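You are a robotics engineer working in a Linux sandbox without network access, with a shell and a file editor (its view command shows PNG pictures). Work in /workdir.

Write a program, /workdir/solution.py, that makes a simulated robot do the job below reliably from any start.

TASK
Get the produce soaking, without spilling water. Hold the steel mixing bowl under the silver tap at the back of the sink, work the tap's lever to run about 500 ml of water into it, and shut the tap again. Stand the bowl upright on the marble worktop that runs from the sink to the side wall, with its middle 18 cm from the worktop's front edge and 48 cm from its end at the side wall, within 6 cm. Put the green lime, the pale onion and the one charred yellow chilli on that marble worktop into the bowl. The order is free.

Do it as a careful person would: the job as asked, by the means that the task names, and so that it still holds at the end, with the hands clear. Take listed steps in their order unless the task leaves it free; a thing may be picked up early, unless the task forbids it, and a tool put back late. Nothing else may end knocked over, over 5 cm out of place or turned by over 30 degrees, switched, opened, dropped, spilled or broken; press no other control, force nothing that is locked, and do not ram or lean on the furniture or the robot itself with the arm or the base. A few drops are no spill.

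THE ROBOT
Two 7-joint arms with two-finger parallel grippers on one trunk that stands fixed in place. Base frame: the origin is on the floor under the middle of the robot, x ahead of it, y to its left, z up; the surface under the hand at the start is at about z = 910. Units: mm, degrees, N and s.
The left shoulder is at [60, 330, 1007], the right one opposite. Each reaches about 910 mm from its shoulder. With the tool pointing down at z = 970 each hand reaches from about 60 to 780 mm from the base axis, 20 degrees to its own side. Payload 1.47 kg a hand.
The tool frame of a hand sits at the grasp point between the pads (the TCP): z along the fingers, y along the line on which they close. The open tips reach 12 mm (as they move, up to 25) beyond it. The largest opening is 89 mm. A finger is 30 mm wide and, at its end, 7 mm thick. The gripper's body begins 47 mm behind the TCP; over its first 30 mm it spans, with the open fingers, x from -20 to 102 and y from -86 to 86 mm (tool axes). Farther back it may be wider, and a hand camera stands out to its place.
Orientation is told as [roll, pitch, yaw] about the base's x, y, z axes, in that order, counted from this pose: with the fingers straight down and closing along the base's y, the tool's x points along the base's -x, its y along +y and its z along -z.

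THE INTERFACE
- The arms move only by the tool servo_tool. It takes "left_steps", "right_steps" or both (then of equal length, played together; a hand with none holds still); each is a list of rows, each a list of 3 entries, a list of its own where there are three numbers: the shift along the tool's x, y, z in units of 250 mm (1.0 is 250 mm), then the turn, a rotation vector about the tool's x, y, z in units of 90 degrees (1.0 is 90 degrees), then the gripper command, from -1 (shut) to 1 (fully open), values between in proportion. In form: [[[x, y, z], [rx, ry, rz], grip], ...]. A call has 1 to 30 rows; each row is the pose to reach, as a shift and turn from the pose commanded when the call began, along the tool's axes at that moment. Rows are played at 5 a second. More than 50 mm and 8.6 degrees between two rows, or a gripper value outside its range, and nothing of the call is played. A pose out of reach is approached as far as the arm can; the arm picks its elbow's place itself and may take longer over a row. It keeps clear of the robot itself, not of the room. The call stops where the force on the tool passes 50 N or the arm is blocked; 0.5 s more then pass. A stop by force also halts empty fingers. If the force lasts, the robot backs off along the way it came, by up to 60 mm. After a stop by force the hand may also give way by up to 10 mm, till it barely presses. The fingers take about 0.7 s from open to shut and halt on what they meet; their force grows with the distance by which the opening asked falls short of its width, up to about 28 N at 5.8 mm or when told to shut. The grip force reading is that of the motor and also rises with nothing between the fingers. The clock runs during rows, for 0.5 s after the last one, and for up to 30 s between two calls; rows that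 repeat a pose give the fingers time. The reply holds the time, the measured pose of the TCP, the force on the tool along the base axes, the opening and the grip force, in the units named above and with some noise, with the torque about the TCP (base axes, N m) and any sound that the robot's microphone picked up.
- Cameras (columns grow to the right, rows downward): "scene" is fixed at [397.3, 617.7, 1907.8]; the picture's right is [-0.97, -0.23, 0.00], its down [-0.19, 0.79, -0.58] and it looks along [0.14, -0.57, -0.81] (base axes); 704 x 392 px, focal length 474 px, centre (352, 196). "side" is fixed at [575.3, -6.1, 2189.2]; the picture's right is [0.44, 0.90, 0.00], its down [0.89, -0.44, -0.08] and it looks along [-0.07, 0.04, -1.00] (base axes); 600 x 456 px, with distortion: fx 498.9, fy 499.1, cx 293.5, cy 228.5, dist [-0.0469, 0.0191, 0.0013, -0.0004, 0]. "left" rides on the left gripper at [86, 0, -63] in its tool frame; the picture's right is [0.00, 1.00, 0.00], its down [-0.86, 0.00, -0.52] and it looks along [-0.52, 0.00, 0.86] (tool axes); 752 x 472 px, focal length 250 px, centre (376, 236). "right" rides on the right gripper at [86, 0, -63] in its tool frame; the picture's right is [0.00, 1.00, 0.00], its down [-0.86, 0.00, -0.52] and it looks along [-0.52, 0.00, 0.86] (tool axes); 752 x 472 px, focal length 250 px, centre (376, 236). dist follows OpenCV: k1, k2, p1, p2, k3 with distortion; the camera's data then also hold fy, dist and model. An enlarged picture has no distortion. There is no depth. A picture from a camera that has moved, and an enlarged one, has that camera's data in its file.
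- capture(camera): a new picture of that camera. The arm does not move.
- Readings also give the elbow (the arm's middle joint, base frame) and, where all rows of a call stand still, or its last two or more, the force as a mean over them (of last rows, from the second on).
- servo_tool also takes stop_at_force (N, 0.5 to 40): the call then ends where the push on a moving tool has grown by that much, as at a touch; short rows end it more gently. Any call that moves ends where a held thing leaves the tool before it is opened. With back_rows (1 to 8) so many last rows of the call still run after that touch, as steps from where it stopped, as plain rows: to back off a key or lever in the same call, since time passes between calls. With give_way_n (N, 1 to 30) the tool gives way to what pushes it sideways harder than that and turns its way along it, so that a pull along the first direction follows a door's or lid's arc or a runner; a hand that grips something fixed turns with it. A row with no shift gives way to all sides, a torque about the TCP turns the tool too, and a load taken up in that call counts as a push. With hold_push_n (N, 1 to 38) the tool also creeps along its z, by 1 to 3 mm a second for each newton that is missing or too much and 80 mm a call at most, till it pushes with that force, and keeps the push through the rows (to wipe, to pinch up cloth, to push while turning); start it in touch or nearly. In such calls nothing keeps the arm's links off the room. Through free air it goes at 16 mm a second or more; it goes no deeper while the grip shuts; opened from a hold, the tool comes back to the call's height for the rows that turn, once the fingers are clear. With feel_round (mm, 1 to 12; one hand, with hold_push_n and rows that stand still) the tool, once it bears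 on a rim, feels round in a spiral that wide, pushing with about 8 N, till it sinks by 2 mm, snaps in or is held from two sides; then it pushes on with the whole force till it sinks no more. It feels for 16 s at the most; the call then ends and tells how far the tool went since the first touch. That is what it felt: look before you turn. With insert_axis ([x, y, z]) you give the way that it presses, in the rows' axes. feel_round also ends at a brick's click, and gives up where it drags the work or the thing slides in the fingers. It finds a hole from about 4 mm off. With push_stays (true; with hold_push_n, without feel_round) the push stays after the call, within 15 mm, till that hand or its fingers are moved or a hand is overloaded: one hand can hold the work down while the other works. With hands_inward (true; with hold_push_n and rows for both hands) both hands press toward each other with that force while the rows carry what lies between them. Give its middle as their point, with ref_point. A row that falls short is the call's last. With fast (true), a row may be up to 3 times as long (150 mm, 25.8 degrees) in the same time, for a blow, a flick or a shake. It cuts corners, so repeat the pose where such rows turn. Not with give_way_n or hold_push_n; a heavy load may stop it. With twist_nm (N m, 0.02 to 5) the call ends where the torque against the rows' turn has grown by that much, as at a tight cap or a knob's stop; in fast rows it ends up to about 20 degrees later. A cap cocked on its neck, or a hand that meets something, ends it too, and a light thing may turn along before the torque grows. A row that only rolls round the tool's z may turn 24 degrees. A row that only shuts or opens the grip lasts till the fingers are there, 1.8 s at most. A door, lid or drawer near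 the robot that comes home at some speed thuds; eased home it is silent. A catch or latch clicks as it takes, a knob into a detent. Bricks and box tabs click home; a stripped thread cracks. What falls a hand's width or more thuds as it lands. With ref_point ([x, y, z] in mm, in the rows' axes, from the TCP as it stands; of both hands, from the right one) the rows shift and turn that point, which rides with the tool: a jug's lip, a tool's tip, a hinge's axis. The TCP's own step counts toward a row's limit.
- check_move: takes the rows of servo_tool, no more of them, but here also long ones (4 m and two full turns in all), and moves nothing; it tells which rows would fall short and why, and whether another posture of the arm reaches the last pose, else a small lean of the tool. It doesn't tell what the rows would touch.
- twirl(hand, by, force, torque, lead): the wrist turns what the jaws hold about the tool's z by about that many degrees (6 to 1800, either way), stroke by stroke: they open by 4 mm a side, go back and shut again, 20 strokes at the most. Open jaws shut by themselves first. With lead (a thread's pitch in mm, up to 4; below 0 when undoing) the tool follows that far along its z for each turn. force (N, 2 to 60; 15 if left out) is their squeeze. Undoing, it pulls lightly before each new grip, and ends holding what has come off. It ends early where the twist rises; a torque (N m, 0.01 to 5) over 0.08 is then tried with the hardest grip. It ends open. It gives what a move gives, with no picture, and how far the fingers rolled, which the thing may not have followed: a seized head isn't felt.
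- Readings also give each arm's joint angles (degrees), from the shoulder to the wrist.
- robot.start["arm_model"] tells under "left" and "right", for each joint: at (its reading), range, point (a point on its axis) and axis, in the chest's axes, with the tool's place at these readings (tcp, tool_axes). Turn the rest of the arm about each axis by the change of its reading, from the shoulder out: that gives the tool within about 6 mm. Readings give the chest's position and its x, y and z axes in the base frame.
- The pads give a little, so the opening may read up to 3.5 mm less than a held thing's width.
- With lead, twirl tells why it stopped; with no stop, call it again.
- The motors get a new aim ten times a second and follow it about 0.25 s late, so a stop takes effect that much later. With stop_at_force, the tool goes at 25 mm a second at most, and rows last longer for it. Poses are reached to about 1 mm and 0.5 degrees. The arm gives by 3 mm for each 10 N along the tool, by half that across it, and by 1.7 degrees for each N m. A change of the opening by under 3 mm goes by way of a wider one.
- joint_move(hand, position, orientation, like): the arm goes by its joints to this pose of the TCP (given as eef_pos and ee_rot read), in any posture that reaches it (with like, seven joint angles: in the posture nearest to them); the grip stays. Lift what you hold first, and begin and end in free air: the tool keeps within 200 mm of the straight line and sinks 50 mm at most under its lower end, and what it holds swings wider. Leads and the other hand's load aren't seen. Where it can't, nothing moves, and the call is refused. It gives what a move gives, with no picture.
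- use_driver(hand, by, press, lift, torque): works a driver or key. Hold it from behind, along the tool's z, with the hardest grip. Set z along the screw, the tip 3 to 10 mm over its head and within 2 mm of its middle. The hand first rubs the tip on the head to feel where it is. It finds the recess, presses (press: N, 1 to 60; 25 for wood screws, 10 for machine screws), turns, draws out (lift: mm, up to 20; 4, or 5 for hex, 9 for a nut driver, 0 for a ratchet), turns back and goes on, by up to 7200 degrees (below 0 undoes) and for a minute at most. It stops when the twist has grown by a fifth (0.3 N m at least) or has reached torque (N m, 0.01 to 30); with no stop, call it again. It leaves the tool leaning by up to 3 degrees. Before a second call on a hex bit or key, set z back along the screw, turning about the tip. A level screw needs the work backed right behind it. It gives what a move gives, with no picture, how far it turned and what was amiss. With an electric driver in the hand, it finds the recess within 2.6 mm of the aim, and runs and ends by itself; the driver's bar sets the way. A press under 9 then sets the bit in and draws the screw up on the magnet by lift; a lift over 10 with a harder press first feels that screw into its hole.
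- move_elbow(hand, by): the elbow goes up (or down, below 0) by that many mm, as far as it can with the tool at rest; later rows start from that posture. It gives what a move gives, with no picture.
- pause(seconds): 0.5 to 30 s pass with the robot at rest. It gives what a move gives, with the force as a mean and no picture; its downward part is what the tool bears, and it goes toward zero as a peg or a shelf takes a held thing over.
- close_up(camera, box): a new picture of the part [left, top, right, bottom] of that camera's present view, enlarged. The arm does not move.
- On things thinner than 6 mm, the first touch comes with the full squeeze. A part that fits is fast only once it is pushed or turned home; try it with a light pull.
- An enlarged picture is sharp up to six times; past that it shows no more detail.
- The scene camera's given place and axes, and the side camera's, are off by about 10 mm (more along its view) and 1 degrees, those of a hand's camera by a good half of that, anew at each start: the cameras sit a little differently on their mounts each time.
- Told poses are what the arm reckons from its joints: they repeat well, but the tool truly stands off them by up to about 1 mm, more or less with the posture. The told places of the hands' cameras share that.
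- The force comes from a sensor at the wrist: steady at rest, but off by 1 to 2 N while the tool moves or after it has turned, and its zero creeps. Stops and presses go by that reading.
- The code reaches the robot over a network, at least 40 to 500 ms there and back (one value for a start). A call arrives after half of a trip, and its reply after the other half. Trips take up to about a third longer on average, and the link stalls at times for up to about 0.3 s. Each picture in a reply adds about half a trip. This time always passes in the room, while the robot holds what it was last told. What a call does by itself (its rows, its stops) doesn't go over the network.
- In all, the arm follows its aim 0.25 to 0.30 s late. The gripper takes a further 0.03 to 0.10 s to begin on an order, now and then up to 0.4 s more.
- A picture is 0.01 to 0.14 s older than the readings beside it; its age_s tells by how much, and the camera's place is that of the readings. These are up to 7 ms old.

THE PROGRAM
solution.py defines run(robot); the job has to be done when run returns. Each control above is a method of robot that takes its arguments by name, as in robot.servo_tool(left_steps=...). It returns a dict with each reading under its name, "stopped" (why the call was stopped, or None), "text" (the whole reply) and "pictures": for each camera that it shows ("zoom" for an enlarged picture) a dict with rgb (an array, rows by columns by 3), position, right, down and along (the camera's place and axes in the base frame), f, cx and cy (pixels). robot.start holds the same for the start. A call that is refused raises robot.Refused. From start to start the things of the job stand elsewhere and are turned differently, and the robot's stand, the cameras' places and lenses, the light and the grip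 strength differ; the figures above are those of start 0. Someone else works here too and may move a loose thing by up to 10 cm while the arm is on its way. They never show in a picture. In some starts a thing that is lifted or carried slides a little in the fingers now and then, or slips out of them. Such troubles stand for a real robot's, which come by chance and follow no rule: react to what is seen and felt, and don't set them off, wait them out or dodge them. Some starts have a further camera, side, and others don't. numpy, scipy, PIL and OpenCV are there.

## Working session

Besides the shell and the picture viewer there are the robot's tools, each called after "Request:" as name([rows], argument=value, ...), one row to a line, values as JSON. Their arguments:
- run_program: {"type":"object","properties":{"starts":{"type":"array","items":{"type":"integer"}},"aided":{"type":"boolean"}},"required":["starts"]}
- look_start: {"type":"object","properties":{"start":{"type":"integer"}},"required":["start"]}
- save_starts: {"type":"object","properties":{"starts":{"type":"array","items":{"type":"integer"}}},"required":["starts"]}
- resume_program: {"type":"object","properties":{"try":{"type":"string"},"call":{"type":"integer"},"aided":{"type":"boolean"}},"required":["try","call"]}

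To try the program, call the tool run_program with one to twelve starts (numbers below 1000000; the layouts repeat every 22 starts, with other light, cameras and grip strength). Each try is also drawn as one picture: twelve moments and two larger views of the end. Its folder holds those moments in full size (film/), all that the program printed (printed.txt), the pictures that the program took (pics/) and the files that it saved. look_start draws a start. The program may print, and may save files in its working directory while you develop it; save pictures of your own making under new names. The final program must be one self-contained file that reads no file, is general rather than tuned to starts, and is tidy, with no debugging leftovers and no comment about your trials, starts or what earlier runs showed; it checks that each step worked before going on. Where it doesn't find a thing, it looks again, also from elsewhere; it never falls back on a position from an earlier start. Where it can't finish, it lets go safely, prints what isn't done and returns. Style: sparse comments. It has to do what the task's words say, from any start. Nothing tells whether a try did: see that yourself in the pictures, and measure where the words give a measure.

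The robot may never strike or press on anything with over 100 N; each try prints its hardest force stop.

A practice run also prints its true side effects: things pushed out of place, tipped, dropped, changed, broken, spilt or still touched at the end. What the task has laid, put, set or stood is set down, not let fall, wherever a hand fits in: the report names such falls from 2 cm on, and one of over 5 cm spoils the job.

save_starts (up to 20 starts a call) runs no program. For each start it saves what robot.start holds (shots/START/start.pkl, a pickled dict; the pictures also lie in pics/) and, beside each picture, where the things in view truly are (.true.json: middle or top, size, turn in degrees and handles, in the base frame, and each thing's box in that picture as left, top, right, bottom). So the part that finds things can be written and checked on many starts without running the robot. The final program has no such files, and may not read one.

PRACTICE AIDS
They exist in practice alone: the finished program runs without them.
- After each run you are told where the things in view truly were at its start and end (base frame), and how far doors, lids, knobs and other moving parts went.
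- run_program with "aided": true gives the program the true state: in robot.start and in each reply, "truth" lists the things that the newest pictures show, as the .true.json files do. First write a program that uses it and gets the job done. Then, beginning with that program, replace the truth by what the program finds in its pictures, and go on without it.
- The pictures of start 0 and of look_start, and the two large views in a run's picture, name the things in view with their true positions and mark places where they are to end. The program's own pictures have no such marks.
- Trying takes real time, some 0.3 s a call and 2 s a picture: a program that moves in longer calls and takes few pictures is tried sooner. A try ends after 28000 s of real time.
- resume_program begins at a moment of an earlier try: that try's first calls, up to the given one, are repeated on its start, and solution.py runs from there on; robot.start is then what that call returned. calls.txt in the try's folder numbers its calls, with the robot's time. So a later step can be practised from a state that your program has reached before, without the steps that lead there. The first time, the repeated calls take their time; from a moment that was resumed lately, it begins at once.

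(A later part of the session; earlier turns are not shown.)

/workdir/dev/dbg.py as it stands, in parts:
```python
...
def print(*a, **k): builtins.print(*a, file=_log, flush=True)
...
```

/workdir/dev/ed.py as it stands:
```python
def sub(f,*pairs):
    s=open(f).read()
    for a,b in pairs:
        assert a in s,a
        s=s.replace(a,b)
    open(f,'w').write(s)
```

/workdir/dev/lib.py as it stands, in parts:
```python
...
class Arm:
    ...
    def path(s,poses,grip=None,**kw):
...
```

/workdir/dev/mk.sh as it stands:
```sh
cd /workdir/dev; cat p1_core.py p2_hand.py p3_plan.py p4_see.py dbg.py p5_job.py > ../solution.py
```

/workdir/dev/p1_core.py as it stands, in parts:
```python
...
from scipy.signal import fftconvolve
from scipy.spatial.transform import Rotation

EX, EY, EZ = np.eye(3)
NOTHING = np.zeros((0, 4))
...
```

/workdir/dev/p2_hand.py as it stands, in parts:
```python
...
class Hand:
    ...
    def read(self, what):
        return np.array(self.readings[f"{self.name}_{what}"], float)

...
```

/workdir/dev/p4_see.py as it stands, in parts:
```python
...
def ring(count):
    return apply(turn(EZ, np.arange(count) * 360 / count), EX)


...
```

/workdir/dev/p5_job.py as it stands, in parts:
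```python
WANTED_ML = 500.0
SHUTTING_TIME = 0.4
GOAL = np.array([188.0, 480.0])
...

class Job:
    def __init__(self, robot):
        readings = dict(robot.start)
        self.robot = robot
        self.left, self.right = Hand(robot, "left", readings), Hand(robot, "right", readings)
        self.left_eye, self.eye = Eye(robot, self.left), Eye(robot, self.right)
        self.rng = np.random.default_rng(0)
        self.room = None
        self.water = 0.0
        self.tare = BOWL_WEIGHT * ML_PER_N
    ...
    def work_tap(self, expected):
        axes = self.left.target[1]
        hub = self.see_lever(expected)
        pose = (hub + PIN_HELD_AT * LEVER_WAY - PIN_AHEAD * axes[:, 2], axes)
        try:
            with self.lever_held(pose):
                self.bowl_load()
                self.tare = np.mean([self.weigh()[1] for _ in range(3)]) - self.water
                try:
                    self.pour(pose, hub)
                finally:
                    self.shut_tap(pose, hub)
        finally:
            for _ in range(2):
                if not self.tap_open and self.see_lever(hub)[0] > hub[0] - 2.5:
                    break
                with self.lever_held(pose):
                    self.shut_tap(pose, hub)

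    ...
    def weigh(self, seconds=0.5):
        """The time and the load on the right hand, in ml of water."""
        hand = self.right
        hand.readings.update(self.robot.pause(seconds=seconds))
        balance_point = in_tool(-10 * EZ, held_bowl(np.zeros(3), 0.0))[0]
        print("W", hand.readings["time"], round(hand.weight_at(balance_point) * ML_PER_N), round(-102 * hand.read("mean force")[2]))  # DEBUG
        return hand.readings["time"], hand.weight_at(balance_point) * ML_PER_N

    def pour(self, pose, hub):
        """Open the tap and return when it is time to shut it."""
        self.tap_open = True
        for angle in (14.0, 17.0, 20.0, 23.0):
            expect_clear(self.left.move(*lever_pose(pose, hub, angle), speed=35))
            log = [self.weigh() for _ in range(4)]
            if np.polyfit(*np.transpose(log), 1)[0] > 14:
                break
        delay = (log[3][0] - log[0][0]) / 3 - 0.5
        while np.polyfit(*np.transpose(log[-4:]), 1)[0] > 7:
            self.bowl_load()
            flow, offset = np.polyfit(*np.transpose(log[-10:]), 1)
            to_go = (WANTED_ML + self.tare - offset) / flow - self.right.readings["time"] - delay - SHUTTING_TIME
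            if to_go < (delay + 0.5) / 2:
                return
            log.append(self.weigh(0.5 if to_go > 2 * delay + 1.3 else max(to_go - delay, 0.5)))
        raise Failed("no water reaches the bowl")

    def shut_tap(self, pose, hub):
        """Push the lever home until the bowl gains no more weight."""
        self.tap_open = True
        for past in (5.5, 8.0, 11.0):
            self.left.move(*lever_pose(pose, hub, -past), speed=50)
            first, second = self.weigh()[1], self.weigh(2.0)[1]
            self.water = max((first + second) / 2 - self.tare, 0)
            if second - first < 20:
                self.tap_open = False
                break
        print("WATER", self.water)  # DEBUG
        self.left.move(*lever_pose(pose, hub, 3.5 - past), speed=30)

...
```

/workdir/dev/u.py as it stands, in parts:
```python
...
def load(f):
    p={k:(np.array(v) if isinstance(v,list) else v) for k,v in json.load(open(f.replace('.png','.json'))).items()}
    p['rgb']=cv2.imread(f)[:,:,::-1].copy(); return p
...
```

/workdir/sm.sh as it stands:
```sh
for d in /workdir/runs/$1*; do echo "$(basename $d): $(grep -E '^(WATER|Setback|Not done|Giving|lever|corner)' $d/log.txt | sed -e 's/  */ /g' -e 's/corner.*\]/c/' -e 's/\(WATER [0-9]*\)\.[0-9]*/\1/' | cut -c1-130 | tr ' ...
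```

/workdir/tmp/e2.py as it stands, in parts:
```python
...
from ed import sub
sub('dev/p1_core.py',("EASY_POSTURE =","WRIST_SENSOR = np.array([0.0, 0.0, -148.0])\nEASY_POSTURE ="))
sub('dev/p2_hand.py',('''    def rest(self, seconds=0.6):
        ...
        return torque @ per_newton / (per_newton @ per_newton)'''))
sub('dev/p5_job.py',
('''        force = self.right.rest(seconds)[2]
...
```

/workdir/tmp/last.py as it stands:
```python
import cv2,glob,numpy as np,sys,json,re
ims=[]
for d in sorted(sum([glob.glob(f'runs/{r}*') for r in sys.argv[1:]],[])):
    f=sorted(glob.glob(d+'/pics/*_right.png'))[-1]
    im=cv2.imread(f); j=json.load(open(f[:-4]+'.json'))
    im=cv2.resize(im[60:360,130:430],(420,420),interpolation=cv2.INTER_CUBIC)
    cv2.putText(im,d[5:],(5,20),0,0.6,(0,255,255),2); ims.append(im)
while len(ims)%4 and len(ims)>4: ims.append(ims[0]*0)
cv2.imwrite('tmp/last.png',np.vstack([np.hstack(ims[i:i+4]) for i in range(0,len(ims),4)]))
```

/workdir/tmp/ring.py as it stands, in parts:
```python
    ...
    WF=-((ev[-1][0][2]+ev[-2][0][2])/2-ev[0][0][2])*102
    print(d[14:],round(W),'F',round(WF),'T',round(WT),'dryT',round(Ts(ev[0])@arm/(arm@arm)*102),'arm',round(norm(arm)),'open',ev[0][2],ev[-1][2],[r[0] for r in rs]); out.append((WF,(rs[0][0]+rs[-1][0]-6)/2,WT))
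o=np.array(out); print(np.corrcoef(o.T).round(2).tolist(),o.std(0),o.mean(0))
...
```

Request:
run_program(starts=[56,57,58,59,60,61,62,64,65,40,42,43])

```text
start 56: the program ran to its end; ended at 249 s after 119 calls; force stops 0; side effects: none; picture: runs/020_start56/film.png
truly, at the start (base frame, mm): steel mixing bowl middle [527.0, -28.0, 972.0], turned 170.0 degrees; sink unit worktop top [635.0, -220.0, 910.0], turned -90.0 degrees; roasted chilli middle [362.0, -353.0, 920.0], turned -28.0 degrees; lime middle [500.0, -388.0, 934.0]; onion middle [843.0, -226.0, 949.0], turned -177.0 degrees
truly, at the end (base frame, mm): steel mixing bowl middle [509.0, -44.0, 972.0], turned 173.0 degrees; sink unit worktop top [635.0, -220.0, 910.0], turned -90.0 degrees; roasted chilli middle [473.0, -56.0, 927.0], turned 52.0 degrees; lime middle [540.0, -71.0, 938.0]; onion middle [523.0, -13.0, 953.0], turned -132.0 degrees; sponge middle [530.0, 700.0, 926.0]; tap spout middle [797.0, 368.0, 1182.0], turned to 0.0 degrees (shut 0.0, open 60.0)
truly, parts that move: tap spout turns from 0 (shut) to 60 (open) degrees: 0 at the start, 0 to 0 on the way, 0 at the end; tap lever turns from 0 (shut) to 40 (open) degrees: 0 at the start, 0 to 14.7 on the way, -0 at the end; sink unit cupboard door turns from 0 (shut) to 94 (open) degrees: 0 at the start, 0 to 0 on the way, 0 at the end

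start 57: the program ran to its end; ended at 266 s after 116 calls; force stops 0; side effects: none; picture: runs/020_start57/film.png
truly, at the start (base frame, mm): steel mixing bowl middle [646.0, -214.0, 972.0], turned -92.0 degrees; sink unit worktop top [685.0, -319.0, 910.0], turned -90.0 degrees; roasted chilli middle [545.0, -472.0, 920.0], turned -15.0 degrees; lime middle [723.0, -519.0, 934.0]; onion middle [934.0, -278.0, 949.0], turned 49.0 degrees
truly, at the end (base frame, mm): steel mixing bowl middle [556.0, -143.0, 972.0], turned -89.0 degrees; sink unit worktop top [685.0, -319.0, 910.0], turned -90.0 degrees; roasted chilli middle [520.0, -145.0, 927.0], turned 29.0 degrees; lime middle [563.0, -189.0, 939.0]; onion middle [563.0, -140.0, 945.0], turned -41.0 degrees; sponge middle [580.0, 600.0, 926.0]
truly, parts that move: tap lever turns from 0 (shut) to 40 (open) degrees: 0 at the start, 0 to 14.3 on the way, -0 at the end; tap spout turns from 0 (shut) to 60 (open) degrees: 0 at the start, 0 to 0 on the way, 0 at the end

start 58: the program ran to its end; ended at 261 s after 116 calls; force stops 0; side effects: none; picture: runs/020_start58/film.png
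truly, at the start (base frame, mm): steel mixing bowl middle [566.0, -94.0, 972.0], turned -93.0 degrees; sink unit worktop top [635.0, -270.0, 910.0], turned -90.0 degrees; roasted chilli middle [409.0, -383.0, 920.0], turned 166.0 degrees; lime middle [639.0, -435.0, 934.0]; onion middle [624.0, -530.0, 949.0], turned -99.0 degrees
truly, at the end (base frame, mm): steel mixing bowl middle [504.0, -88.0, 972.0], turned -93.0 degrees; sink unit worktop top [635.0, -270.0, 910.0], turned -90.0 degrees; roasted chilli middle [488.0, -129.0, 931.0], turned -107.0 degrees; lime middle [545.0, -84.0, 938.0]; onion middle [475.0, -70.0, 953.0], turned 101.0 degrees; sponge middle [530.0, 650.0, 926.0]; tap spout middle [797.0, 318.0, 1182.0], turned to 0.0 degrees (shut 0.0, open 60.0)
truly, parts that move: tap spout turns from 0 (shut) to 60 (open) degrees: 0 at the start, 0 to 0 on the way, 0 at the end; tap lever turns from 0 (shut) to 40 (open) degrees: 0 at the start, 0 to 14.4 on the way, -0 at the end

start 59: the program ran to its end; ended at 254 s after 128 calls; force stops 0; side effects: none; picture: runs/020_start59/film.png
truly, at the start (base frame, mm): steel mixing bowl middle [408.0, -103.0, 972.0], turned 25.0 degrees; sink unit worktop top [535.0, -270.0, 910.0], turned -90.0 degrees; roasted chilli middle [361.0, -387.0, 920.0], turned 59.0 degrees; lime middle [248.0, -390.0, 934.0]; onion middle [652.0, -241.0, 949.0], turned -20.0 degrees
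truly, at the end (base frame, mm): steel mixing bowl middle [405.0, -95.0, 972.0], turned 25.0 degrees; sink unit worktop top [535.0, -270.0, 910.0], turned -90.0 degrees; roasted chilli middle [395.0, -46.0, 927.0], turned -2.0 degrees; lime middle [419.0, -133.0, 938.0]; onion middle [370.0, -93.0, 953.0], turned -37.0 degrees; tap spout middle [697.0, 318.0, 1182.0], turned to 0.0 degrees (shut 0.0, open 60.0); dish soap block middle [600.0, 655.0, 928.0], turned -90.0 degrees; soap dish middle [600.0, 655.0, 918.0], turned -90.0 degrees
truly, parts that move: tap spout turns from 0 (shut) to 60 (open) degrees: 0 at the start, 0 to 0 on the way, 0 at the end; kitchen scale tare button slides from 0 (shut) to 2 (open) mm: -0 at the start, -0 to -0 on the way, -0 at the end; tap lever turns from 0 (shut) to 40 (open) degrees: 0 at the start, 0 to 14.9 on the way, -0 at the end; sink unit cupboard door turns from 0 (shut) to 94 (open) degrees: 0 at the start, 0 to 0 on the way, 0 at the end

start 60: the program ran to its end; ended at 255 s after 121 calls; force stops 0; side effects: none; picture: runs/020_start60/film.png
truly, at the start (base frame, mm): steel mixing bowl middle [488.0, -30.0, 972.0], turned -179.0 degrees; sink unit worktop top [635.0, -220.0, 910.0], turned -90.0 degrees; roasted chilli middle [455.0, -276.0, 920.0], turned -44.0 degrees; lime middle [430.0, -411.0, 934.0]; onion middle [556.0, -382.0, 949.0], turned -3.0 degrees
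truly, at the end (base frame, mm): steel mixing bowl middle [510.0, -49.0, 972.0], turned -164.0 degrees; sink unit worktop top [635.0, -220.0, 910.0], turned -90.0 degrees; lime middle [543.0, -76.0, 939.0]; onion middle [527.0, -19.0, 953.0], turned -133.0 degrees; sponge middle [530.0, 700.0, 926.0]; tap spout middle [797.0, 368.0, 1182.0], turned to 0.0 degrees (shut 0.0, open 60.0)
truly, parts that move: tap spout turns from 0 (shut) to 60 (open) degrees: 0 at the start, 0 to 0 on the way, 0 at the end; tap lever turns from 0 (shut) to 40 (open) degrees: 0 at the start, 0 to 14.3 on the way, -0 at the end; sink unit cupboard door turns from 0 (shut) to 94 (open) degrees: 0 at the start, 0 to 0 on the way, 0 at the end

start 61: the program ran to its end; ended at 241 s after 117 calls; force stops 0; side effects: none; picture: runs/020_start61/film.png
truly, at the start (base frame, mm): steel mixing bowl middle [586.0, -80.0, 972.0], turned -90.0 degrees; sink unit worktop top [685.0, -269.0, 910.0], turned -90.0 degrees; roasted chilli middle [477.0, -372.0, 920.0], turned 87.0 degrees; lime middle [671.0, -466.0, 934.0]; onion middle [779.0, -274.0, 949.0], turned 155.0 degrees
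truly, at the end (base frame, mm): steel mixing bowl middle [552.0, -95.0, 972.0], turned -95.0 degrees; sink unit worktop top [685.0, -269.0, 910.0], turned -90.0 degrees; lime middle [517.0, -115.0, 938.0]; onion middle [534.0, -61.0, 955.0], turned 103.0 degrees; sponge middle [580.0, 650.0, 926.0]
truly, parts that move: tap lever turns from 0 (shut) to 40 (open) degrees: 0 at the start, 0 to 15.3 on the way, -0 at the end; tap spout turns from 0 (shut) to 60 (open) degrees: 0 at the start, 0 to 0 on the way, 0 at the end; sink unit cupboard door turns from 0 (shut) to 94 (open) degrees: 0 at the start, 0 to 0 on the way, 0 at the end

start 62: the program ran to its end; ended at 267 s after 141 calls; force stops 0; side effects: none; picture: runs/020_start62/film.png
truly, at the start (base frame, mm): steel mixing bowl middle [644.0, -125.0, 972.0], turned 0.0 degrees; sink unit worktop top [635.0, -319.0, 910.0], turned -90.0 degrees; roasted chilli middle [374.0, -372.0, 920.0], turned 50.0 degrees; lime middle [548.0, -389.0, 934.0]; onion middle [704.0, -480.0, 949.0], turned 173.0 degrees; tap spout middle [797.0, 268.0, 1182.0], turned to 0.0 degrees (shut 0.0, open 60.0)
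truly, at the end (base frame, mm): steel mixing bowl middle [508.0, -145.0, 972.0], turned 28.0 degrees; sink unit worktop top [635.0, -319.0, 910.0], turned -90.0 degrees; roasted chilli middle [531.0, -120.0, 924.0], turned 170.0 degrees; lime middle [469.0, -156.0, 938.0]; onion middle [524.0, -176.0, 954.0], turned 11.0 degrees; sponge middle [530.0, 600.0, 926.0]
truly, parts that move: tap spout turns from 0 (shut) to 60 (open) degrees: 0 at the start, 0 to 0 on the way, 0 at the end; tap lever turns from 0 (shut) to 40 (open) degrees: 0 at the start, 0 to 13.9 on the way, -0 at the end; sink unit cupboard door turns from 0 (shut) to 94 (open) degrees: 0 at the start, 0 to 0 on the way, 0 at the end

start 64: the program ran to its end; ended at 285 s after 130 calls; force stops 0; side effects: none; picture: runs/020_start64/film.png
truly, at the start (base frame, mm): steel mixing bowl middle [483.0, -56.0, 972.0], turned 180.0 degrees; sink unit worktop top [685.0, -270.0, 910.0], turned -90.0 degrees; roasted chilli middle [498.0, -477.0, 920.0], turned 30.0 degrees; lime middle [573.0, -340.0, 934.0]; onion middle [829.0, -119.0, 949.0], turned 142.0 degrees
truly, at the end (base frame, mm): steel mixing bowl middle [557.0, -92.0, 972.0], turned -173.0 degrees; sink unit worktop top [685.0, -270.0, 910.0], turned -90.0 degrees; roasted chilli middle [570.0, -121.0, 924.0], turned 72.0 degrees; lime middle [516.0, -87.0, 938.0]; onion middle [563.0, -55.0, 955.0], turned 15.0 degrees; sponge middle [580.0, 650.0, 926.0]
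truly, parts that move: tap lever turns from 0 (shut) to 40 (open) degrees: 0 at the start, 0 to 15.4 on the way, -0 at the end; tap spout turns from 0 (shut) to 60 (open) degrees: 0 at the start, 0 to 0 on the way, 0 at the end

start 65: the program ran to its end; ended at 259 s after 125 calls; force stops 0; side effects: none; picture: runs/020_start65/film.png
truly, at the start (base frame, mm): steel mixing bowl middle [469.0, 3.0, 972.0], turned 1.0 degrees; sink unit worktop top [585.0, -220.0, 910.0], turned -90.0 degrees; roasted chilli middle [333.0, -396.0, 920.0], turned 73.0 degrees; lime middle [481.0, -343.0, 934.0]; onion middle [604.0, -321.0, 949.0], turned -112.0 degrees
truly, at the end (base frame, mm): steel mixing bowl middle [453.0, -42.0, 972.0], turned 2.0 degrees; sink unit worktop top [585.0, -220.0, 910.0], turned -90.0 degrees; roasted chilli middle [453.0, -5.0, 926.0], turned 155.0 degrees; lime middle [474.0, -81.0, 938.0]; onion middle [420.0, -36.0, 954.0], turned -148.0 degrees; tap spout middle [747.0, 368.0, 1182.0], turned to 0.0 degrees (shut 0.0, open 60.0); sponge middle [480.0, 700.0, 926.0]
truly, parts that move: tap spout turns from 0 (shut) to 60 (open) degrees: 0 at the start, 0 to 0 on the way, 0 at the end; tap lever turns from 0 (shut) to 40 (open) degrees: 0 at the start, 0 to 15.6 on the way, -0 at the end

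start 40: the program ran to its end; ended at 263 s after 117 calls; force stops 0; side effects: none; picture: runs/020_start40/film.png
truly, at the start (base frame, mm): steel mixing bowl middle [644.0, -125.0, 972.0], turned 0.0 degrees; sink unit worktop top [635.0, -320.0, 910.0], turned -90.0 degrees; roasted chilli middle [374.0, -372.0, 920.0], turned 50.0 degrees; lime middle [548.0, -389.0, 934.0]; onion middle [704.0, -480.0, 949.0], turned 173.0 degrees
truly, at the end (base frame, mm): steel mixing bowl middle [507.0, -147.0, 972.0], turned 28.0 degrees; sink unit worktop top [635.0, -320.0, 910.0], turned -90.0 degrees; roasted chilli middle [483.0, -174.0, 927.0], turned 63.0 degrees; lime middle [540.0, -153.0, 938.0]; onion middle [494.0, -112.0, 956.0], turned -48.0 degrees; sponge middle [530.0, 600.0, 926.0]
truly, parts that move: tap spout turns from 0 (shut) to 60 (open) degrees: 0 at the start, 0 to 0 on the way, 0 at the end; tap lever turns from 0 (shut) to 40 (open) degrees: 0 at the start, 0 to 14.4 on the way, -0 at the end; sink unit cupboard door turns from 0 (shut) to 94 (open) degrees: 0 at the start, 0 to 0 on the way, 0 at the end

start 42: the program ran to its end; ended at 265 s after 113 calls; force stops 0; side effects: none; picture: runs/020_start42/film.png
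truly, at the start (base frame, mm): steel mixing bowl middle [483.0, -56.0, 972.0], turned 180.0 degrees; sink unit worktop top [685.0, -270.0, 910.0], turned -90.0 degrees; roasted chilli middle [498.0, -477.0, 920.0], turned 30.0 degrees; lime middle [573.0, -340.0, 934.0]; onion middle [829.0, -119.0, 949.0], turned 142.0 degrees
truly, at the end (base frame, mm): steel mixing bowl middle [558.0, -94.0, 972.0], turned -171.0 degrees; sink unit worktop top [685.0, -270.0, 910.0], turned -90.0 degrees; roasted chilli middle [527.0, -111.0, 927.0], turned 28.0 degrees; lime middle [566.0, -54.0, 938.0]; onion middle [587.0, -112.0, 953.0], turned 97.0 degrees; sponge middle [580.0, 650.0, 926.0]
truly, parts that move: tap lever turns from 0 (shut) to 40 (open) degrees: 0 at the start, 0 to 15.6 on the way, -0 at the end; tap spout turns from 0 (shut) to 60 (open) degrees: 0 at the start, 0 to 0 on the way, 0 at the end

start 43: the program ran to its end; ended at 273 s after 115 calls; force stops 0; side effects: none; picture: runs/020_start43/film.png
truly, at the start (base frame, mm): steel mixing bowl middle [469.0, 3.0, 972.0], turned 1.0 degrees; sink unit worktop top [585.0, -220.0, 910.0], turned -90.0 degrees; roasted chilli middle [333.0, -396.0, 920.0], turned 73.0 degrees; lime middle [481.0, -343.0, 934.0]; onion middle [604.0, -321.0, 949.0], turned -112.0 degrees
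truly, at the end (base frame, mm): steel mixing bowl middle [456.0, -45.0, 972.0], turned -14.0 degrees; sink unit worktop top [585.0, -220.0, 910.0], turned -90.0 degrees; roasted chilli middle [462.0, -76.0, 926.0], turned 84.0 degrees; lime middle [491.0, -35.0, 938.0]; onion middle [426.0, -35.0, 953.0], turned -142.0 degrees; tap spout middle [747.0, 368.0, 1182.0], turned to 0.0 degrees (shut 0.0, open 60.0); sponge middle [480.0, 700.0, 926.0]
truly, parts that move: tap spout turns from 0 (shut) to 60 (open) degrees: 0 at the start, 0 to 0 on the way, 0 at the end; tap lever turns from 0 (shut) to 40 (open) degrees: 0 at the start, 0 to 14.7 on the way, -0 at the end
```

```bash
cd /workdir; bash sm.sh 020; python3 tmp/last.py 020; python3 - <<'E'
s=open('/workdir/tmp/ring.py').read()
s=s.replace("out.append((WF,(rs[0][0]+rs[-1][0]-6)/2,WT))","out.append((WF,(rs[0][0]+rs[-1][0]-6)/2,W))")
open('/workdir/tmp/ring.py','w').write(s)
E
python3 tmp/ring.py 020 2>&1 | sed 's/np.float64//g'; grep "^W " runs/020_start56/log.txt | tr '\n' ';'
```

```text
020_start40: c 0.65;lever [0.5 1. 0. ] 0.89;WATER 499;lever [-0.5 -0.5 0. ] 0.9;
020_start42: c 0.62;lever [ 1.5 -0.8 0. ] 0.95;WATER 536;lever [-0.2 -0.5 0. ] 0.93;
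020_start43: c 0.62;lever [1. 1. 0.] 0.9;WATER 509;lever [ 0. -0.2 0. ] 0.9;
020_start56: c 0.73;lever [-0.2 0.2 0. ] 0.99;WATER 511;lever [-0.2 0.2 0. ] 0.99;
020_start57: c 0.69;lever [-0.5 -0.8 0. ] 0.93;WATER 511;lever [0. 0.2 0. ] 0.88;
020_start58: c 0.66;lever [ 0.5 -0.5 0. ] 0.91;WATER 490;lever [-0.5 0. 0. ] 0.92;
020_start59: c 0.7;lever [ 0.5 -0.5 0. ] 0.93;WATER 519;lever [0.2 0. 0. ] 0.93;
020_start60: c 0.64;lever [0.5 0.5 0. ] 1.0;WATER 484;lever [-0.2 -0.2 0. ] 1.0;
020_start61: c 0.73;lever [0.8 0.2 0. ] 0.99;WATER 501;lever [-1. 0.5 0. ] 0.99;
020_start62: c 0.62;lever [0.2 0. 0. ] 0.94;WATER 509;lever [ 0.2 -0.2 0. ] 0.92;
020_start64: c 0.67;Setback: the bowl isn't where it was;lever [ 0. -1.5 0. ] 0.99;WATER 505;lever [0. 1.2 0. ] 0.99;Setback: no water reaches the bowl;
020_start65: c 0.66;Setback: the bowl isn't where it was;lever [-0.5 1. 0. ] 0.92;WATER 498;lever [ 0.2 -0.2 0. ] 0.93;
020_start40 499 F 452 T 487 dryT 320 arm 179 open 14.9 17.1 [(86.6), (87.6), (89.1), (92.5)]
020_start42 537 F 583 T 534 dryT 340 arm 180 open 16.0 19.2 [(87.8), (89.1), (90.8), (94.4)]
020_start43 510 F 520 T 500 dryT 339 arm 182 open 14.4 17.3 [(86.9), (87.8), (89.6), (93.4)]
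020_start56 511 F 492 T 498 dryT 332 arm 180 open 12.5 15.1 [(87.1), (88.0), (89.9), (93.3)]
020_start57 511 F 496 T 505 dryT 350 arm 186 open 15.1 17.5 [(86.8), (88.1), (89.9), (92.4)]
020_start58 491 F 489 T 483 dryT 330 arm 181 open 13.6 15.2 [(85.8), (86.9), (88.8), (92.4)]
020_start59 520 F 514 T 512 dryT 334 arm 181 open 14.7 17.5 [(87.3), (88.8), (90.2), (93.7)]
020_start60 485 F 484 T 443 dryT 360 arm 180 open 13.7 16.0 [(85.8), (87.6), (88.9), (92.3)]
020_start61 502 F 481 T 485 dryT 338 arm 181 open 12.0 15.1 [(86.3), (87.8), (89.7), (92.5)]
020_start62 509 F 513 T 488 dryT 339 arm 180 open 14.1 19.2 [(86.3), (88.3), (89.4), (92.7)]
020_start64 506 F 531 T 503 dryT 324 arm 180 open 12.9 15.3 [(86.7), (87.6), (89.4), (92.2)]
020_start65 498 F 524 T 487 dryT 339 arm 182 open 12.4 15.1 [(86.8), (87.9), (89.7), (93.0)]
[[1.0, 0.69, 0.71], [0.69, 1.0, 0.89], [0.71, 0.89, 1.0]] [31.5  0.6 13. ] [506.6  86.8 506.5]
79.01536832594486 86.70760074201517 33.008761267165234
25.14215800835587 86.53264145709427 6.527442708559639
W 65.5 334 357;W 66.6 340 346;W 67.8 338 343;W 70.5 393 380;W 71.6 447 418;W 72.8 483 461;W 74.0 515 493;W 75.2 553 536;W 76.3 592 577;W 77.5 638 613;W 78.6 683 664;W 79.8 728 712;W 82.1 766 770;W 84.8 849 851;W 87.5 847 848;
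```

View /workdir/tmp/last.png

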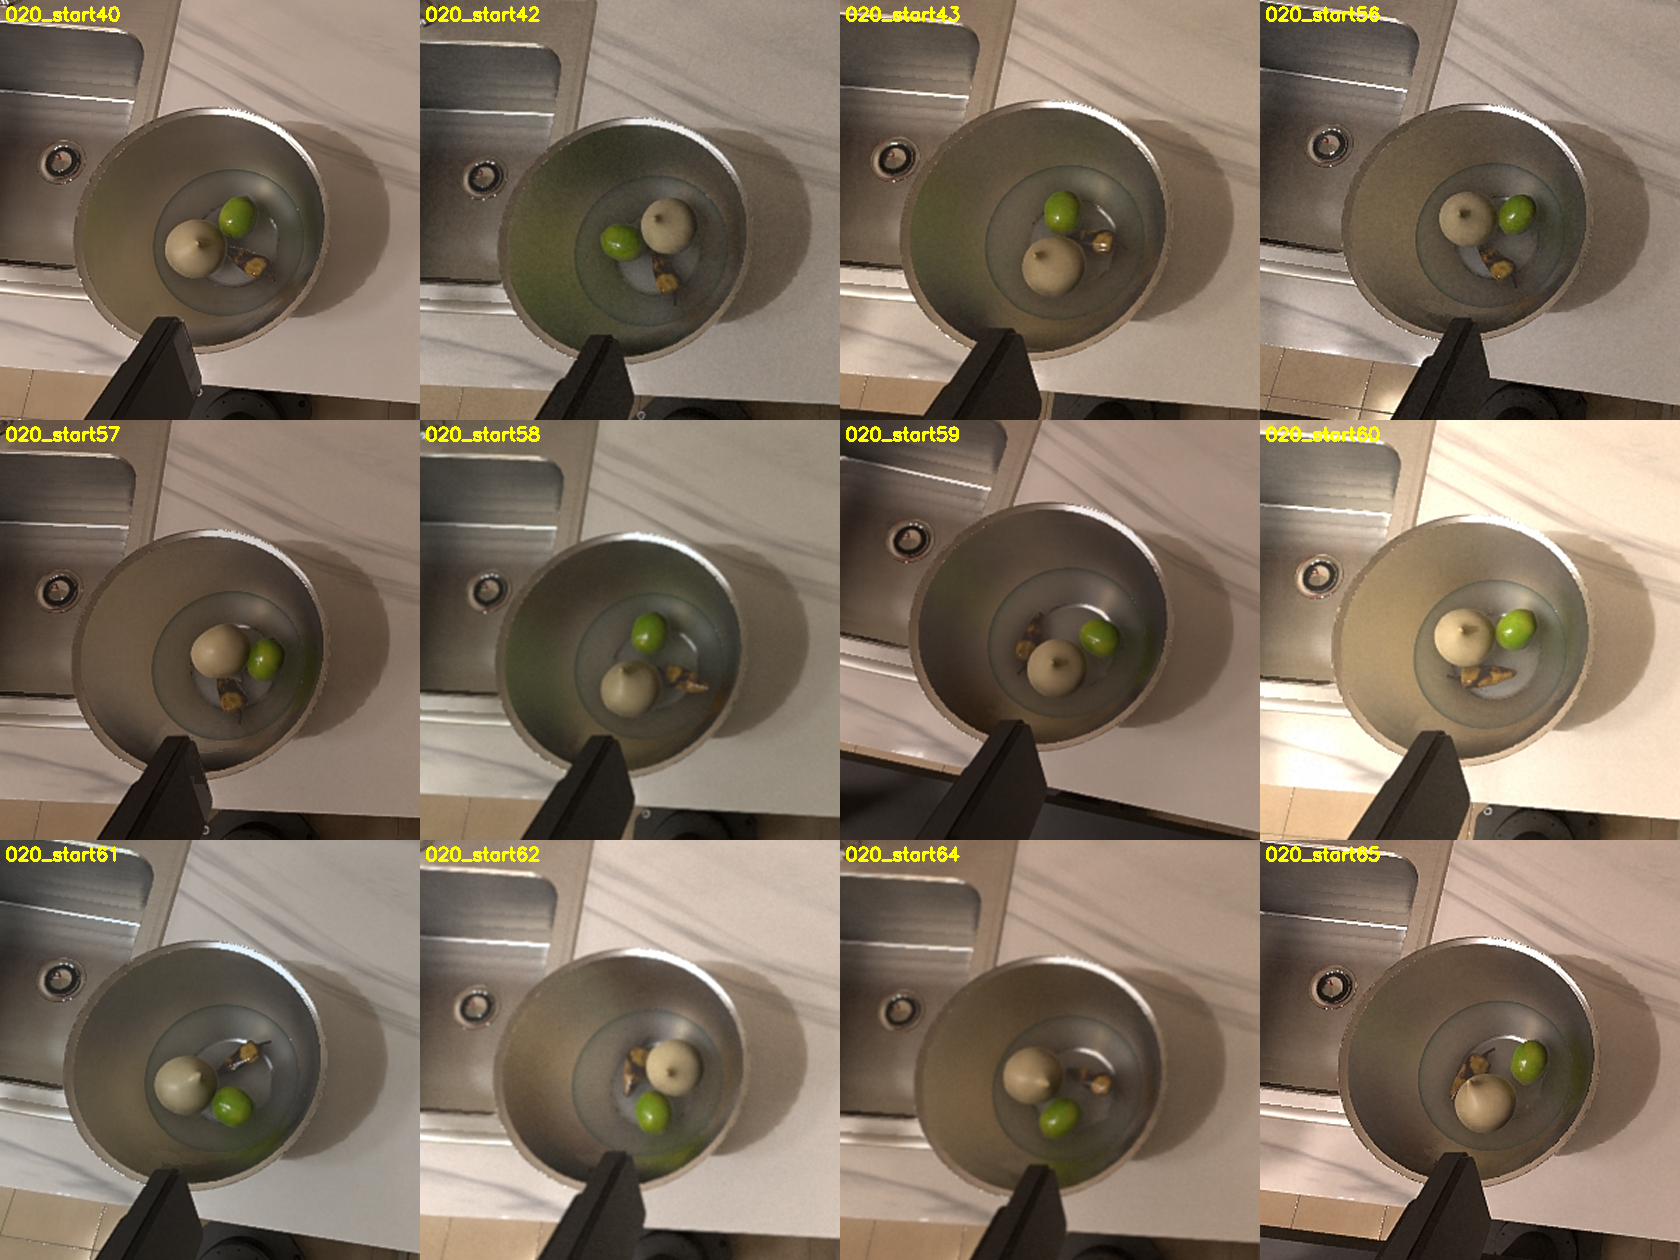

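```bash
cd /workdir; for s in 64 42 60 62 59; do grep "^W " runs/020_start$s/log.txt | cut -c3- | tr '\n' ';'; echo; done; grep -n "pause" runs/020_start64/log.txt | tail -8 | cut -c1-150; grep pause runs/020_start64/calls.txt | tail -6 | cut -c1-150; grep pause runs/020_start56/calls.txt | tail -6 | cut -c1-150
```

```text
93.0 343 313;94.2 345 312;95.4 344 318;98.1 413 376;99.3 454 415;100.5 495 457;101.7 545 509;102.9 581 553;104.1 637 606;105.3 671 650;106.4 720 696;108.7 476 753;111.5 851 848;114.2 848 842;
74.5 347 312;75.9 345 299;77.3 347 319;80.5 427 382;81.9 462 421;83.3 513 467;84.7 569 515;86.1 616 591;87.5 680 635;88.9 704 705;91.4 832 783;94.6 883 898;97.5 883 894;
68.7 342 339;69.9 337 340;71.1 341 343;73.8 404 372;75.0 437 418;76.3 484 460;77.5 521 506;78.8 557 551;80.0 616 595;81.2 647 630;82.5 695 672;83.7 772 718;85.1 788 772;87.8 826 824;90.6 824 822;
63.2 346 335;64.3 339 340;65.3 337 343;67.8 398 377;68.8 427 412;69.9 475 448;70.9 504 480;72.0 527 510;73.0 559 541;74.1 593 580;75.1 637 624;76.2 744 655;77.2 706 688;78.3 714 727;80.2 800 776;82.7 854 849;85.2 847 847;
70.3 342 341;71.4 342 341;72.4 346 337;75.0 396 384;76.0 439 411;77.1 473 449;78.2 507 488;79.2 548 516;80.3 575 557;81.4 619 595;82.4 663 639;83.5 703 682;84.6 730 720;86.8 826 784;89.3 862 857;91.8 864 853;
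77: #43 pause r t101.7 p [664 172 929] F [-0.04, -0.02, -4.99] T [-0.54, 0.24, -0.01] o 12.9 25.8 q [  30   54   14   51    1   52 -119]
79: #44 pause r t102.9 p [664 172 929] F [-0.02, 0.06, -5.42] T [-0.63, 0.27, -0.02] o 12.9 25.4 q [  30   54   14   51    1   52 -119]
81: #45 pause r t104.1 p [664 171 928] F [0.07, 0.11, -5.94] T [-0.67, 0.35, 0.01] o 12.9 25.8 q [  30   55   14   51    1   52 -119]
83: #46 pause r t105.3 p [664 171 928] F [0.11, -0.03, -6.37] T [-0.65, 0.34, 0.01] o 13.2 26.1 q [  30   55   14   51    0   52 -119]
85: #47 pause r t106.4 p [664 171 928] F [0.04, -0.03, -6.82] T [-0.71, 0.37, 0.01] o 13.2 25.5 q [  30   55   14   51    0   52 -119]
87: #48 pause r t108.7 p [664 172 928] F [-0.1, -0.05, -7.38] T [-0.28, 0.02, -0.23] o 14.4 26.2 q [  30   55   14   51    0   52 -119]
90: #50 pause r t111.5 p [663 171 928] F [-0.05, 0.12, -8.31] T [-0.86, 0.38, -0.01] o 15.3 25.2 q [  30   55   14   50    0   53 -119]
92: #51 pause r t114.2 p [663 171 928] F [-0.04, 0.13, -8.25] T [-0.87, 0.39, -0.01] o 15.3 25.1 q [  30   55   14   50    0   53 -119]
45 104.1 s pause
46 105.3 s pause
47 106.4 s pause
48 108.7 s pause
50 111.5 s pause
51 114.2 s pause
36 77.5 s pause
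37 78.6 s pause
38 79.8 s pause
39 82.1 s pause
41 84.8 s pause
42 87.5 s pause
```

```bash
cd /workdir; cat > tmp/e3.py <<'E'
import sys; sys.path.insert(0,'dev')
from ed import sub
sub('dev/p1_core.py',("from scipy.spatial.transform import Rotation\n","from scipy.spatial.transform import Rotation\nfrom scipy.stats import siegelslopes\n"))
sub('dev/p5_job.py',
("np.polyfit(*np.transpose(log), 1)[0] > 14","trend(log)[0] > 14"),
("np.polyfit(*np.transpose(log[-4:]), 1)[0] > 7","trend(log[-6:])[0] > 7"),
("np.polyfit(*np.transpose(log[-10:]), 1)","trend(log[-12:])"),
("np.mean([self.weigh()[1] for _ in range(3)])","np.median([self.weigh()[1] for _ in range(3)])"),
("""            first, second = self.weigh()[1], self.weigh(2.0)[1]
            self.water = max((first + second) / 2 - self.tare, 0)
            if second - first < 20:
""","""            log = [self.weigh() for _ in range(4)]
            self.water = max(np.median(log, 0)[1] - self.tare, 0)
            if trend(log)[0] < 7:
"""),
("class Job:\n",'''def trend(log):
    """Slope and offset of a line through (time, value) pairs, heedless of stray ones."""
    times, values = np.transpose(log)
    return siegelslopes(values, times)


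class Job:
'''),
("SHUTTING_TIME = 0.4","SHUTTING_TIME = 0.55"),
)
E
python3 tmp/e3.py && bash dev/mk.sh; sed -n '/def work_tap/,/def put_in/p' dev/p5_job.py; python3 -c "import scipy;print(scipy.__version__)"
```

```text
    def work_tap(self, expected):
        axes = self.left.target[1]
        hub = self.see_lever(expected)
        pose = (hub + PIN_HELD_AT * LEVER_WAY - PIN_AHEAD * axes[:, 2], axes)
        try:
            with self.lever_held(pose):
                self.bowl_load()
                self.tare = np.median([self.weigh()[1] for _ in range(3)]) - self.water
                try:
                    self.pour(pose, hub)
                finally:
                    self.shut_tap(pose, hub)
        finally:
            for _ in range(2):
                if not self.tap_open and self.see_lever(hub)[0] > hub[0] - 2.5:
                    break
                with self.lever_held(pose):
                    self.shut_tap(pose, hub)

    @contextmanager
    def lever_held(self, pose):
        hand = self.left
        expect_clear(hand.move(*back_off(pose, LEVER_BACK_OFF), speed=60))
        before = hand.q
        try:
            expect_clear(hand.move(*pose, stop_at_force=6))
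            if not 4 < hand.grip(0) < 20:
                raise Failed("the lever isn't between the fingers")
            yield
        finally:
            hand.grip(LEVER_OPENING)
            if hand.move(*back_off(pose, LEVER_BACK_OFF), speed=60):
                hand.swing(before)

    def weigh(self, seconds=0.5):
        """The time and the load on the right hand, in ml of water."""
        hand = self.right
        hand.readings.update(self.robot.pause(seconds=seconds))
        balance_point = in_tool(-10 * EZ, held_bowl(np.zeros(3), 0.0))[0]
        print("W", hand.readings["time"], round(hand.weight_at(balance_point) * ML_PER_N), round(-102 * hand.read("mean force")[2]))  # DEBUG
        return hand.readings["time"], hand.weight_at(balance_point) * ML_PER_N

    def pour(self, pose, hub):
        """Open the tap and return when it is time to shut it."""
        self.tap_open = True
        for angle in (14.0, 17.0, 20.0, 23.0):
            expect_clear(self.left.move(*lever_pose(pose, hub, angle), speed=35))
            log = [self.weigh() for _ in range(4)]
            if trend(log)[0] > 14:
                break
        delay = (log[3][0] - log[0][0]) / 3 - 0.5
        while trend(log[-6:])[0] > 7:
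            self.bowl_load()
            flow, offset = trend(log[-12:])
            to_go = (WANTED_ML + self.tare - offset) / flow - self.right.readings["time"] - delay - SHUTTING_TIME
            if to_go < (delay + 0.5) / 2:
                return
            log.append(self.weigh(0.5 if to_go > 2 * delay + 1.3 else max(to_go - delay, 0.5)))
        raise Failed("no water reaches the bowl")

    def shut_tap(self, pose, hub):
        """Push the lever home until the bowl gains no more weight."""
        self.tap_open = True
        for past in (5.5, 8.0, 11.0):
            self.left.move(*lever_pose(pose, hub, -past), speed=50)
            log = [self.weigh() for _ in range(4)]
            self.water = max(np.median(log, 0)[1] - self.tare, 0)
            if trend(log)[0] < 7:
                self.tap_open = False
                break
        print("WATER", self.water)  # DEBUG
        self.left.move(*lever_pose(pose, hub, 3.5 - past), speed=30)

    def put_in(self, name):
1.16.1
```

```bash
cd /workdir; ls dev tmp | tr '\n' ' '; nproc; python3 - <<'E'
import json,glob,numpy as np
for s in range(22):
    T={}
    for f in glob.glob(f'shots/{s}/pics/*.true.json'):
        j=json.load(open(f))
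        for t in (j if isinstance(j,list) else j.get('things',j)):
            T[t['name']]=t
    w=T['sink unit worktop']; c=np.array((w.get('top') or w.get('centre'))[:2])-[315,300]
    print(s,c.round(),*[(n[-6:],(np.array(T[n]['centre'][:2])-c).round().astype(int).tolist()) for n in ('steel mixing bowl','roasted chilli','lime','onion') if n in T])
E
```

```text
dev: body.py dbg.py ds.py e1.py e2.py e3.py e4.py e5.py e6.py ed.py k.py lib.py mk.sh mkt.sh p1_core.py p2_hand.py p3_plan.py p4_see.py p4_truth.py p5_job.py sim.py t1.py t10.py t11.py t12.py t13.py t14.py t2.py t3.py t4.py t5.py t6.py t7.py t8.py t9.py u.py water.py  tmp: a.py b.py bowl.pkl c.py corners.pkl d.py d2.py dr.py dr2.py drift_sol.py e.py e1.py e2.py e3.py f.py last.png last.py lead.py lst.py m.png m1.png m2.png mont.py o.png p4_old.py p5_old.py piece.pkl ring.py s44.png shifts.pkl w.py 2
0 [ 270. -570.] ('g bowl', [271, 508]) ('chilli', [85, 265]) ('lime', [416, 157]) ('onion', [438, 272])
1 [ 370. -620.] ('g bowl', [203, 374]) ('chilli', [164, 58]) ('lime', [329, 129]) ('onion', [516, 346])
2 [ 370. -620.] ('g bowl', [222, 490]) ('chilli', [91, 283]) ('lime', [451, 408]) ('onion', [423, 288])
3 [ 320. -570.] ('g bowl', [221, 490]) ('chilli', [138, 84]) ('lime', [465, 340]) ('onion', [269, 133])
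4 [ 320. -569.] ('g bowl', [153, 490]) ('chilli', [101, 166]) ('lime', [426, 377]) ('onion', [397, 196])
5 [ 320. -619.] ('g bowl', [179, 494]) ('chilli', [150, 110]) ('lime', [428, 282]) ('onion', [519, 326])
6 [ 320. -570.] ('g bowl', [154, 490]) ('chilli', [222, 137]) ('lime', [111, 137]) ('onion', [323, 179])
7 [ 320. -619.] ('g bowl', [211, 407]) ('chilli', [166, 87]) ('lime', [322, 85]) ('onion', [527, 219])
8 [ 320. -620.] ('g bowl', [376, 465]) ('chilli', [46, 66]) ('lime', [127, 259]) ('onion', [326, 159])
9 [ 370. -520.] ('g bowl', [361, 428]) ('chilli', [322, 229]) ('lime', [116, 241]) ('onion', [209, 164])
10 [ 320. -569.] ('g bowl', [123, 456]) ('chilli', [200, 59]) ('lime', [393, 184]) ('onion', [335, 74])
11 [ 320. -570.] ('g bowl', [211, 490]) ('chilli', [34, 232]) ('lime', [248, 243]) ('onion', [477, 420])
12 [ 320. -520.] ('g bowl', [207, 492]) ('chilli', [42, 167]) ('lime', [180, 132]) ('onion', [523, 294])
13 [ 370. -620.] ('g bowl', [276, 406]) ('chilli', [175, 148]) ('lime', [353, 101]) ('onion', [564, 342])
14 [ 320. -570.] ('g bowl', [246, 476]) ('chilli', [89, 187]) ('lime', [319, 135]) ('onion', [304, 40])
15 [ 220. -569.] ('g bowl', [188, 466]) ('chilli', [141, 182]) ('lime', [28, 180]) ('onion', [432, 328])
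16 [ 320. -520.] ('g bowl', [168, 490]) ('chilli', [135, 244]) ('lime', [110, 109]) ('onion', [236, 138])
17 [ 370. -570.] ('g bowl', [216, 490]) ('chilli', [107, 198]) ('lime', [301, 104]) ('onion', [409, 296])
18 [ 320. -619.] ('g bowl', [324, 494]) ('chilli', [54, 247]) ('lime', [228, 230]) ('onion', [384, 139])
19 [ 370. -570.] ('g bowl', [224, 490]) ('chilli', [51, 94]) ('lime', [117, 297]) ('onion', [182, 201])
20 [ 370. -570.] ('g bowl', [113, 514]) ('chilli', [128, 93]) ('lime', [203, 230]) ('onion', [459, 451])
21 [ 270. -520.] ('g bowl', [199, 523]) ('chilli', [63, 124]) ('lime', [211, 177]) ('onion', [334, 199])
```

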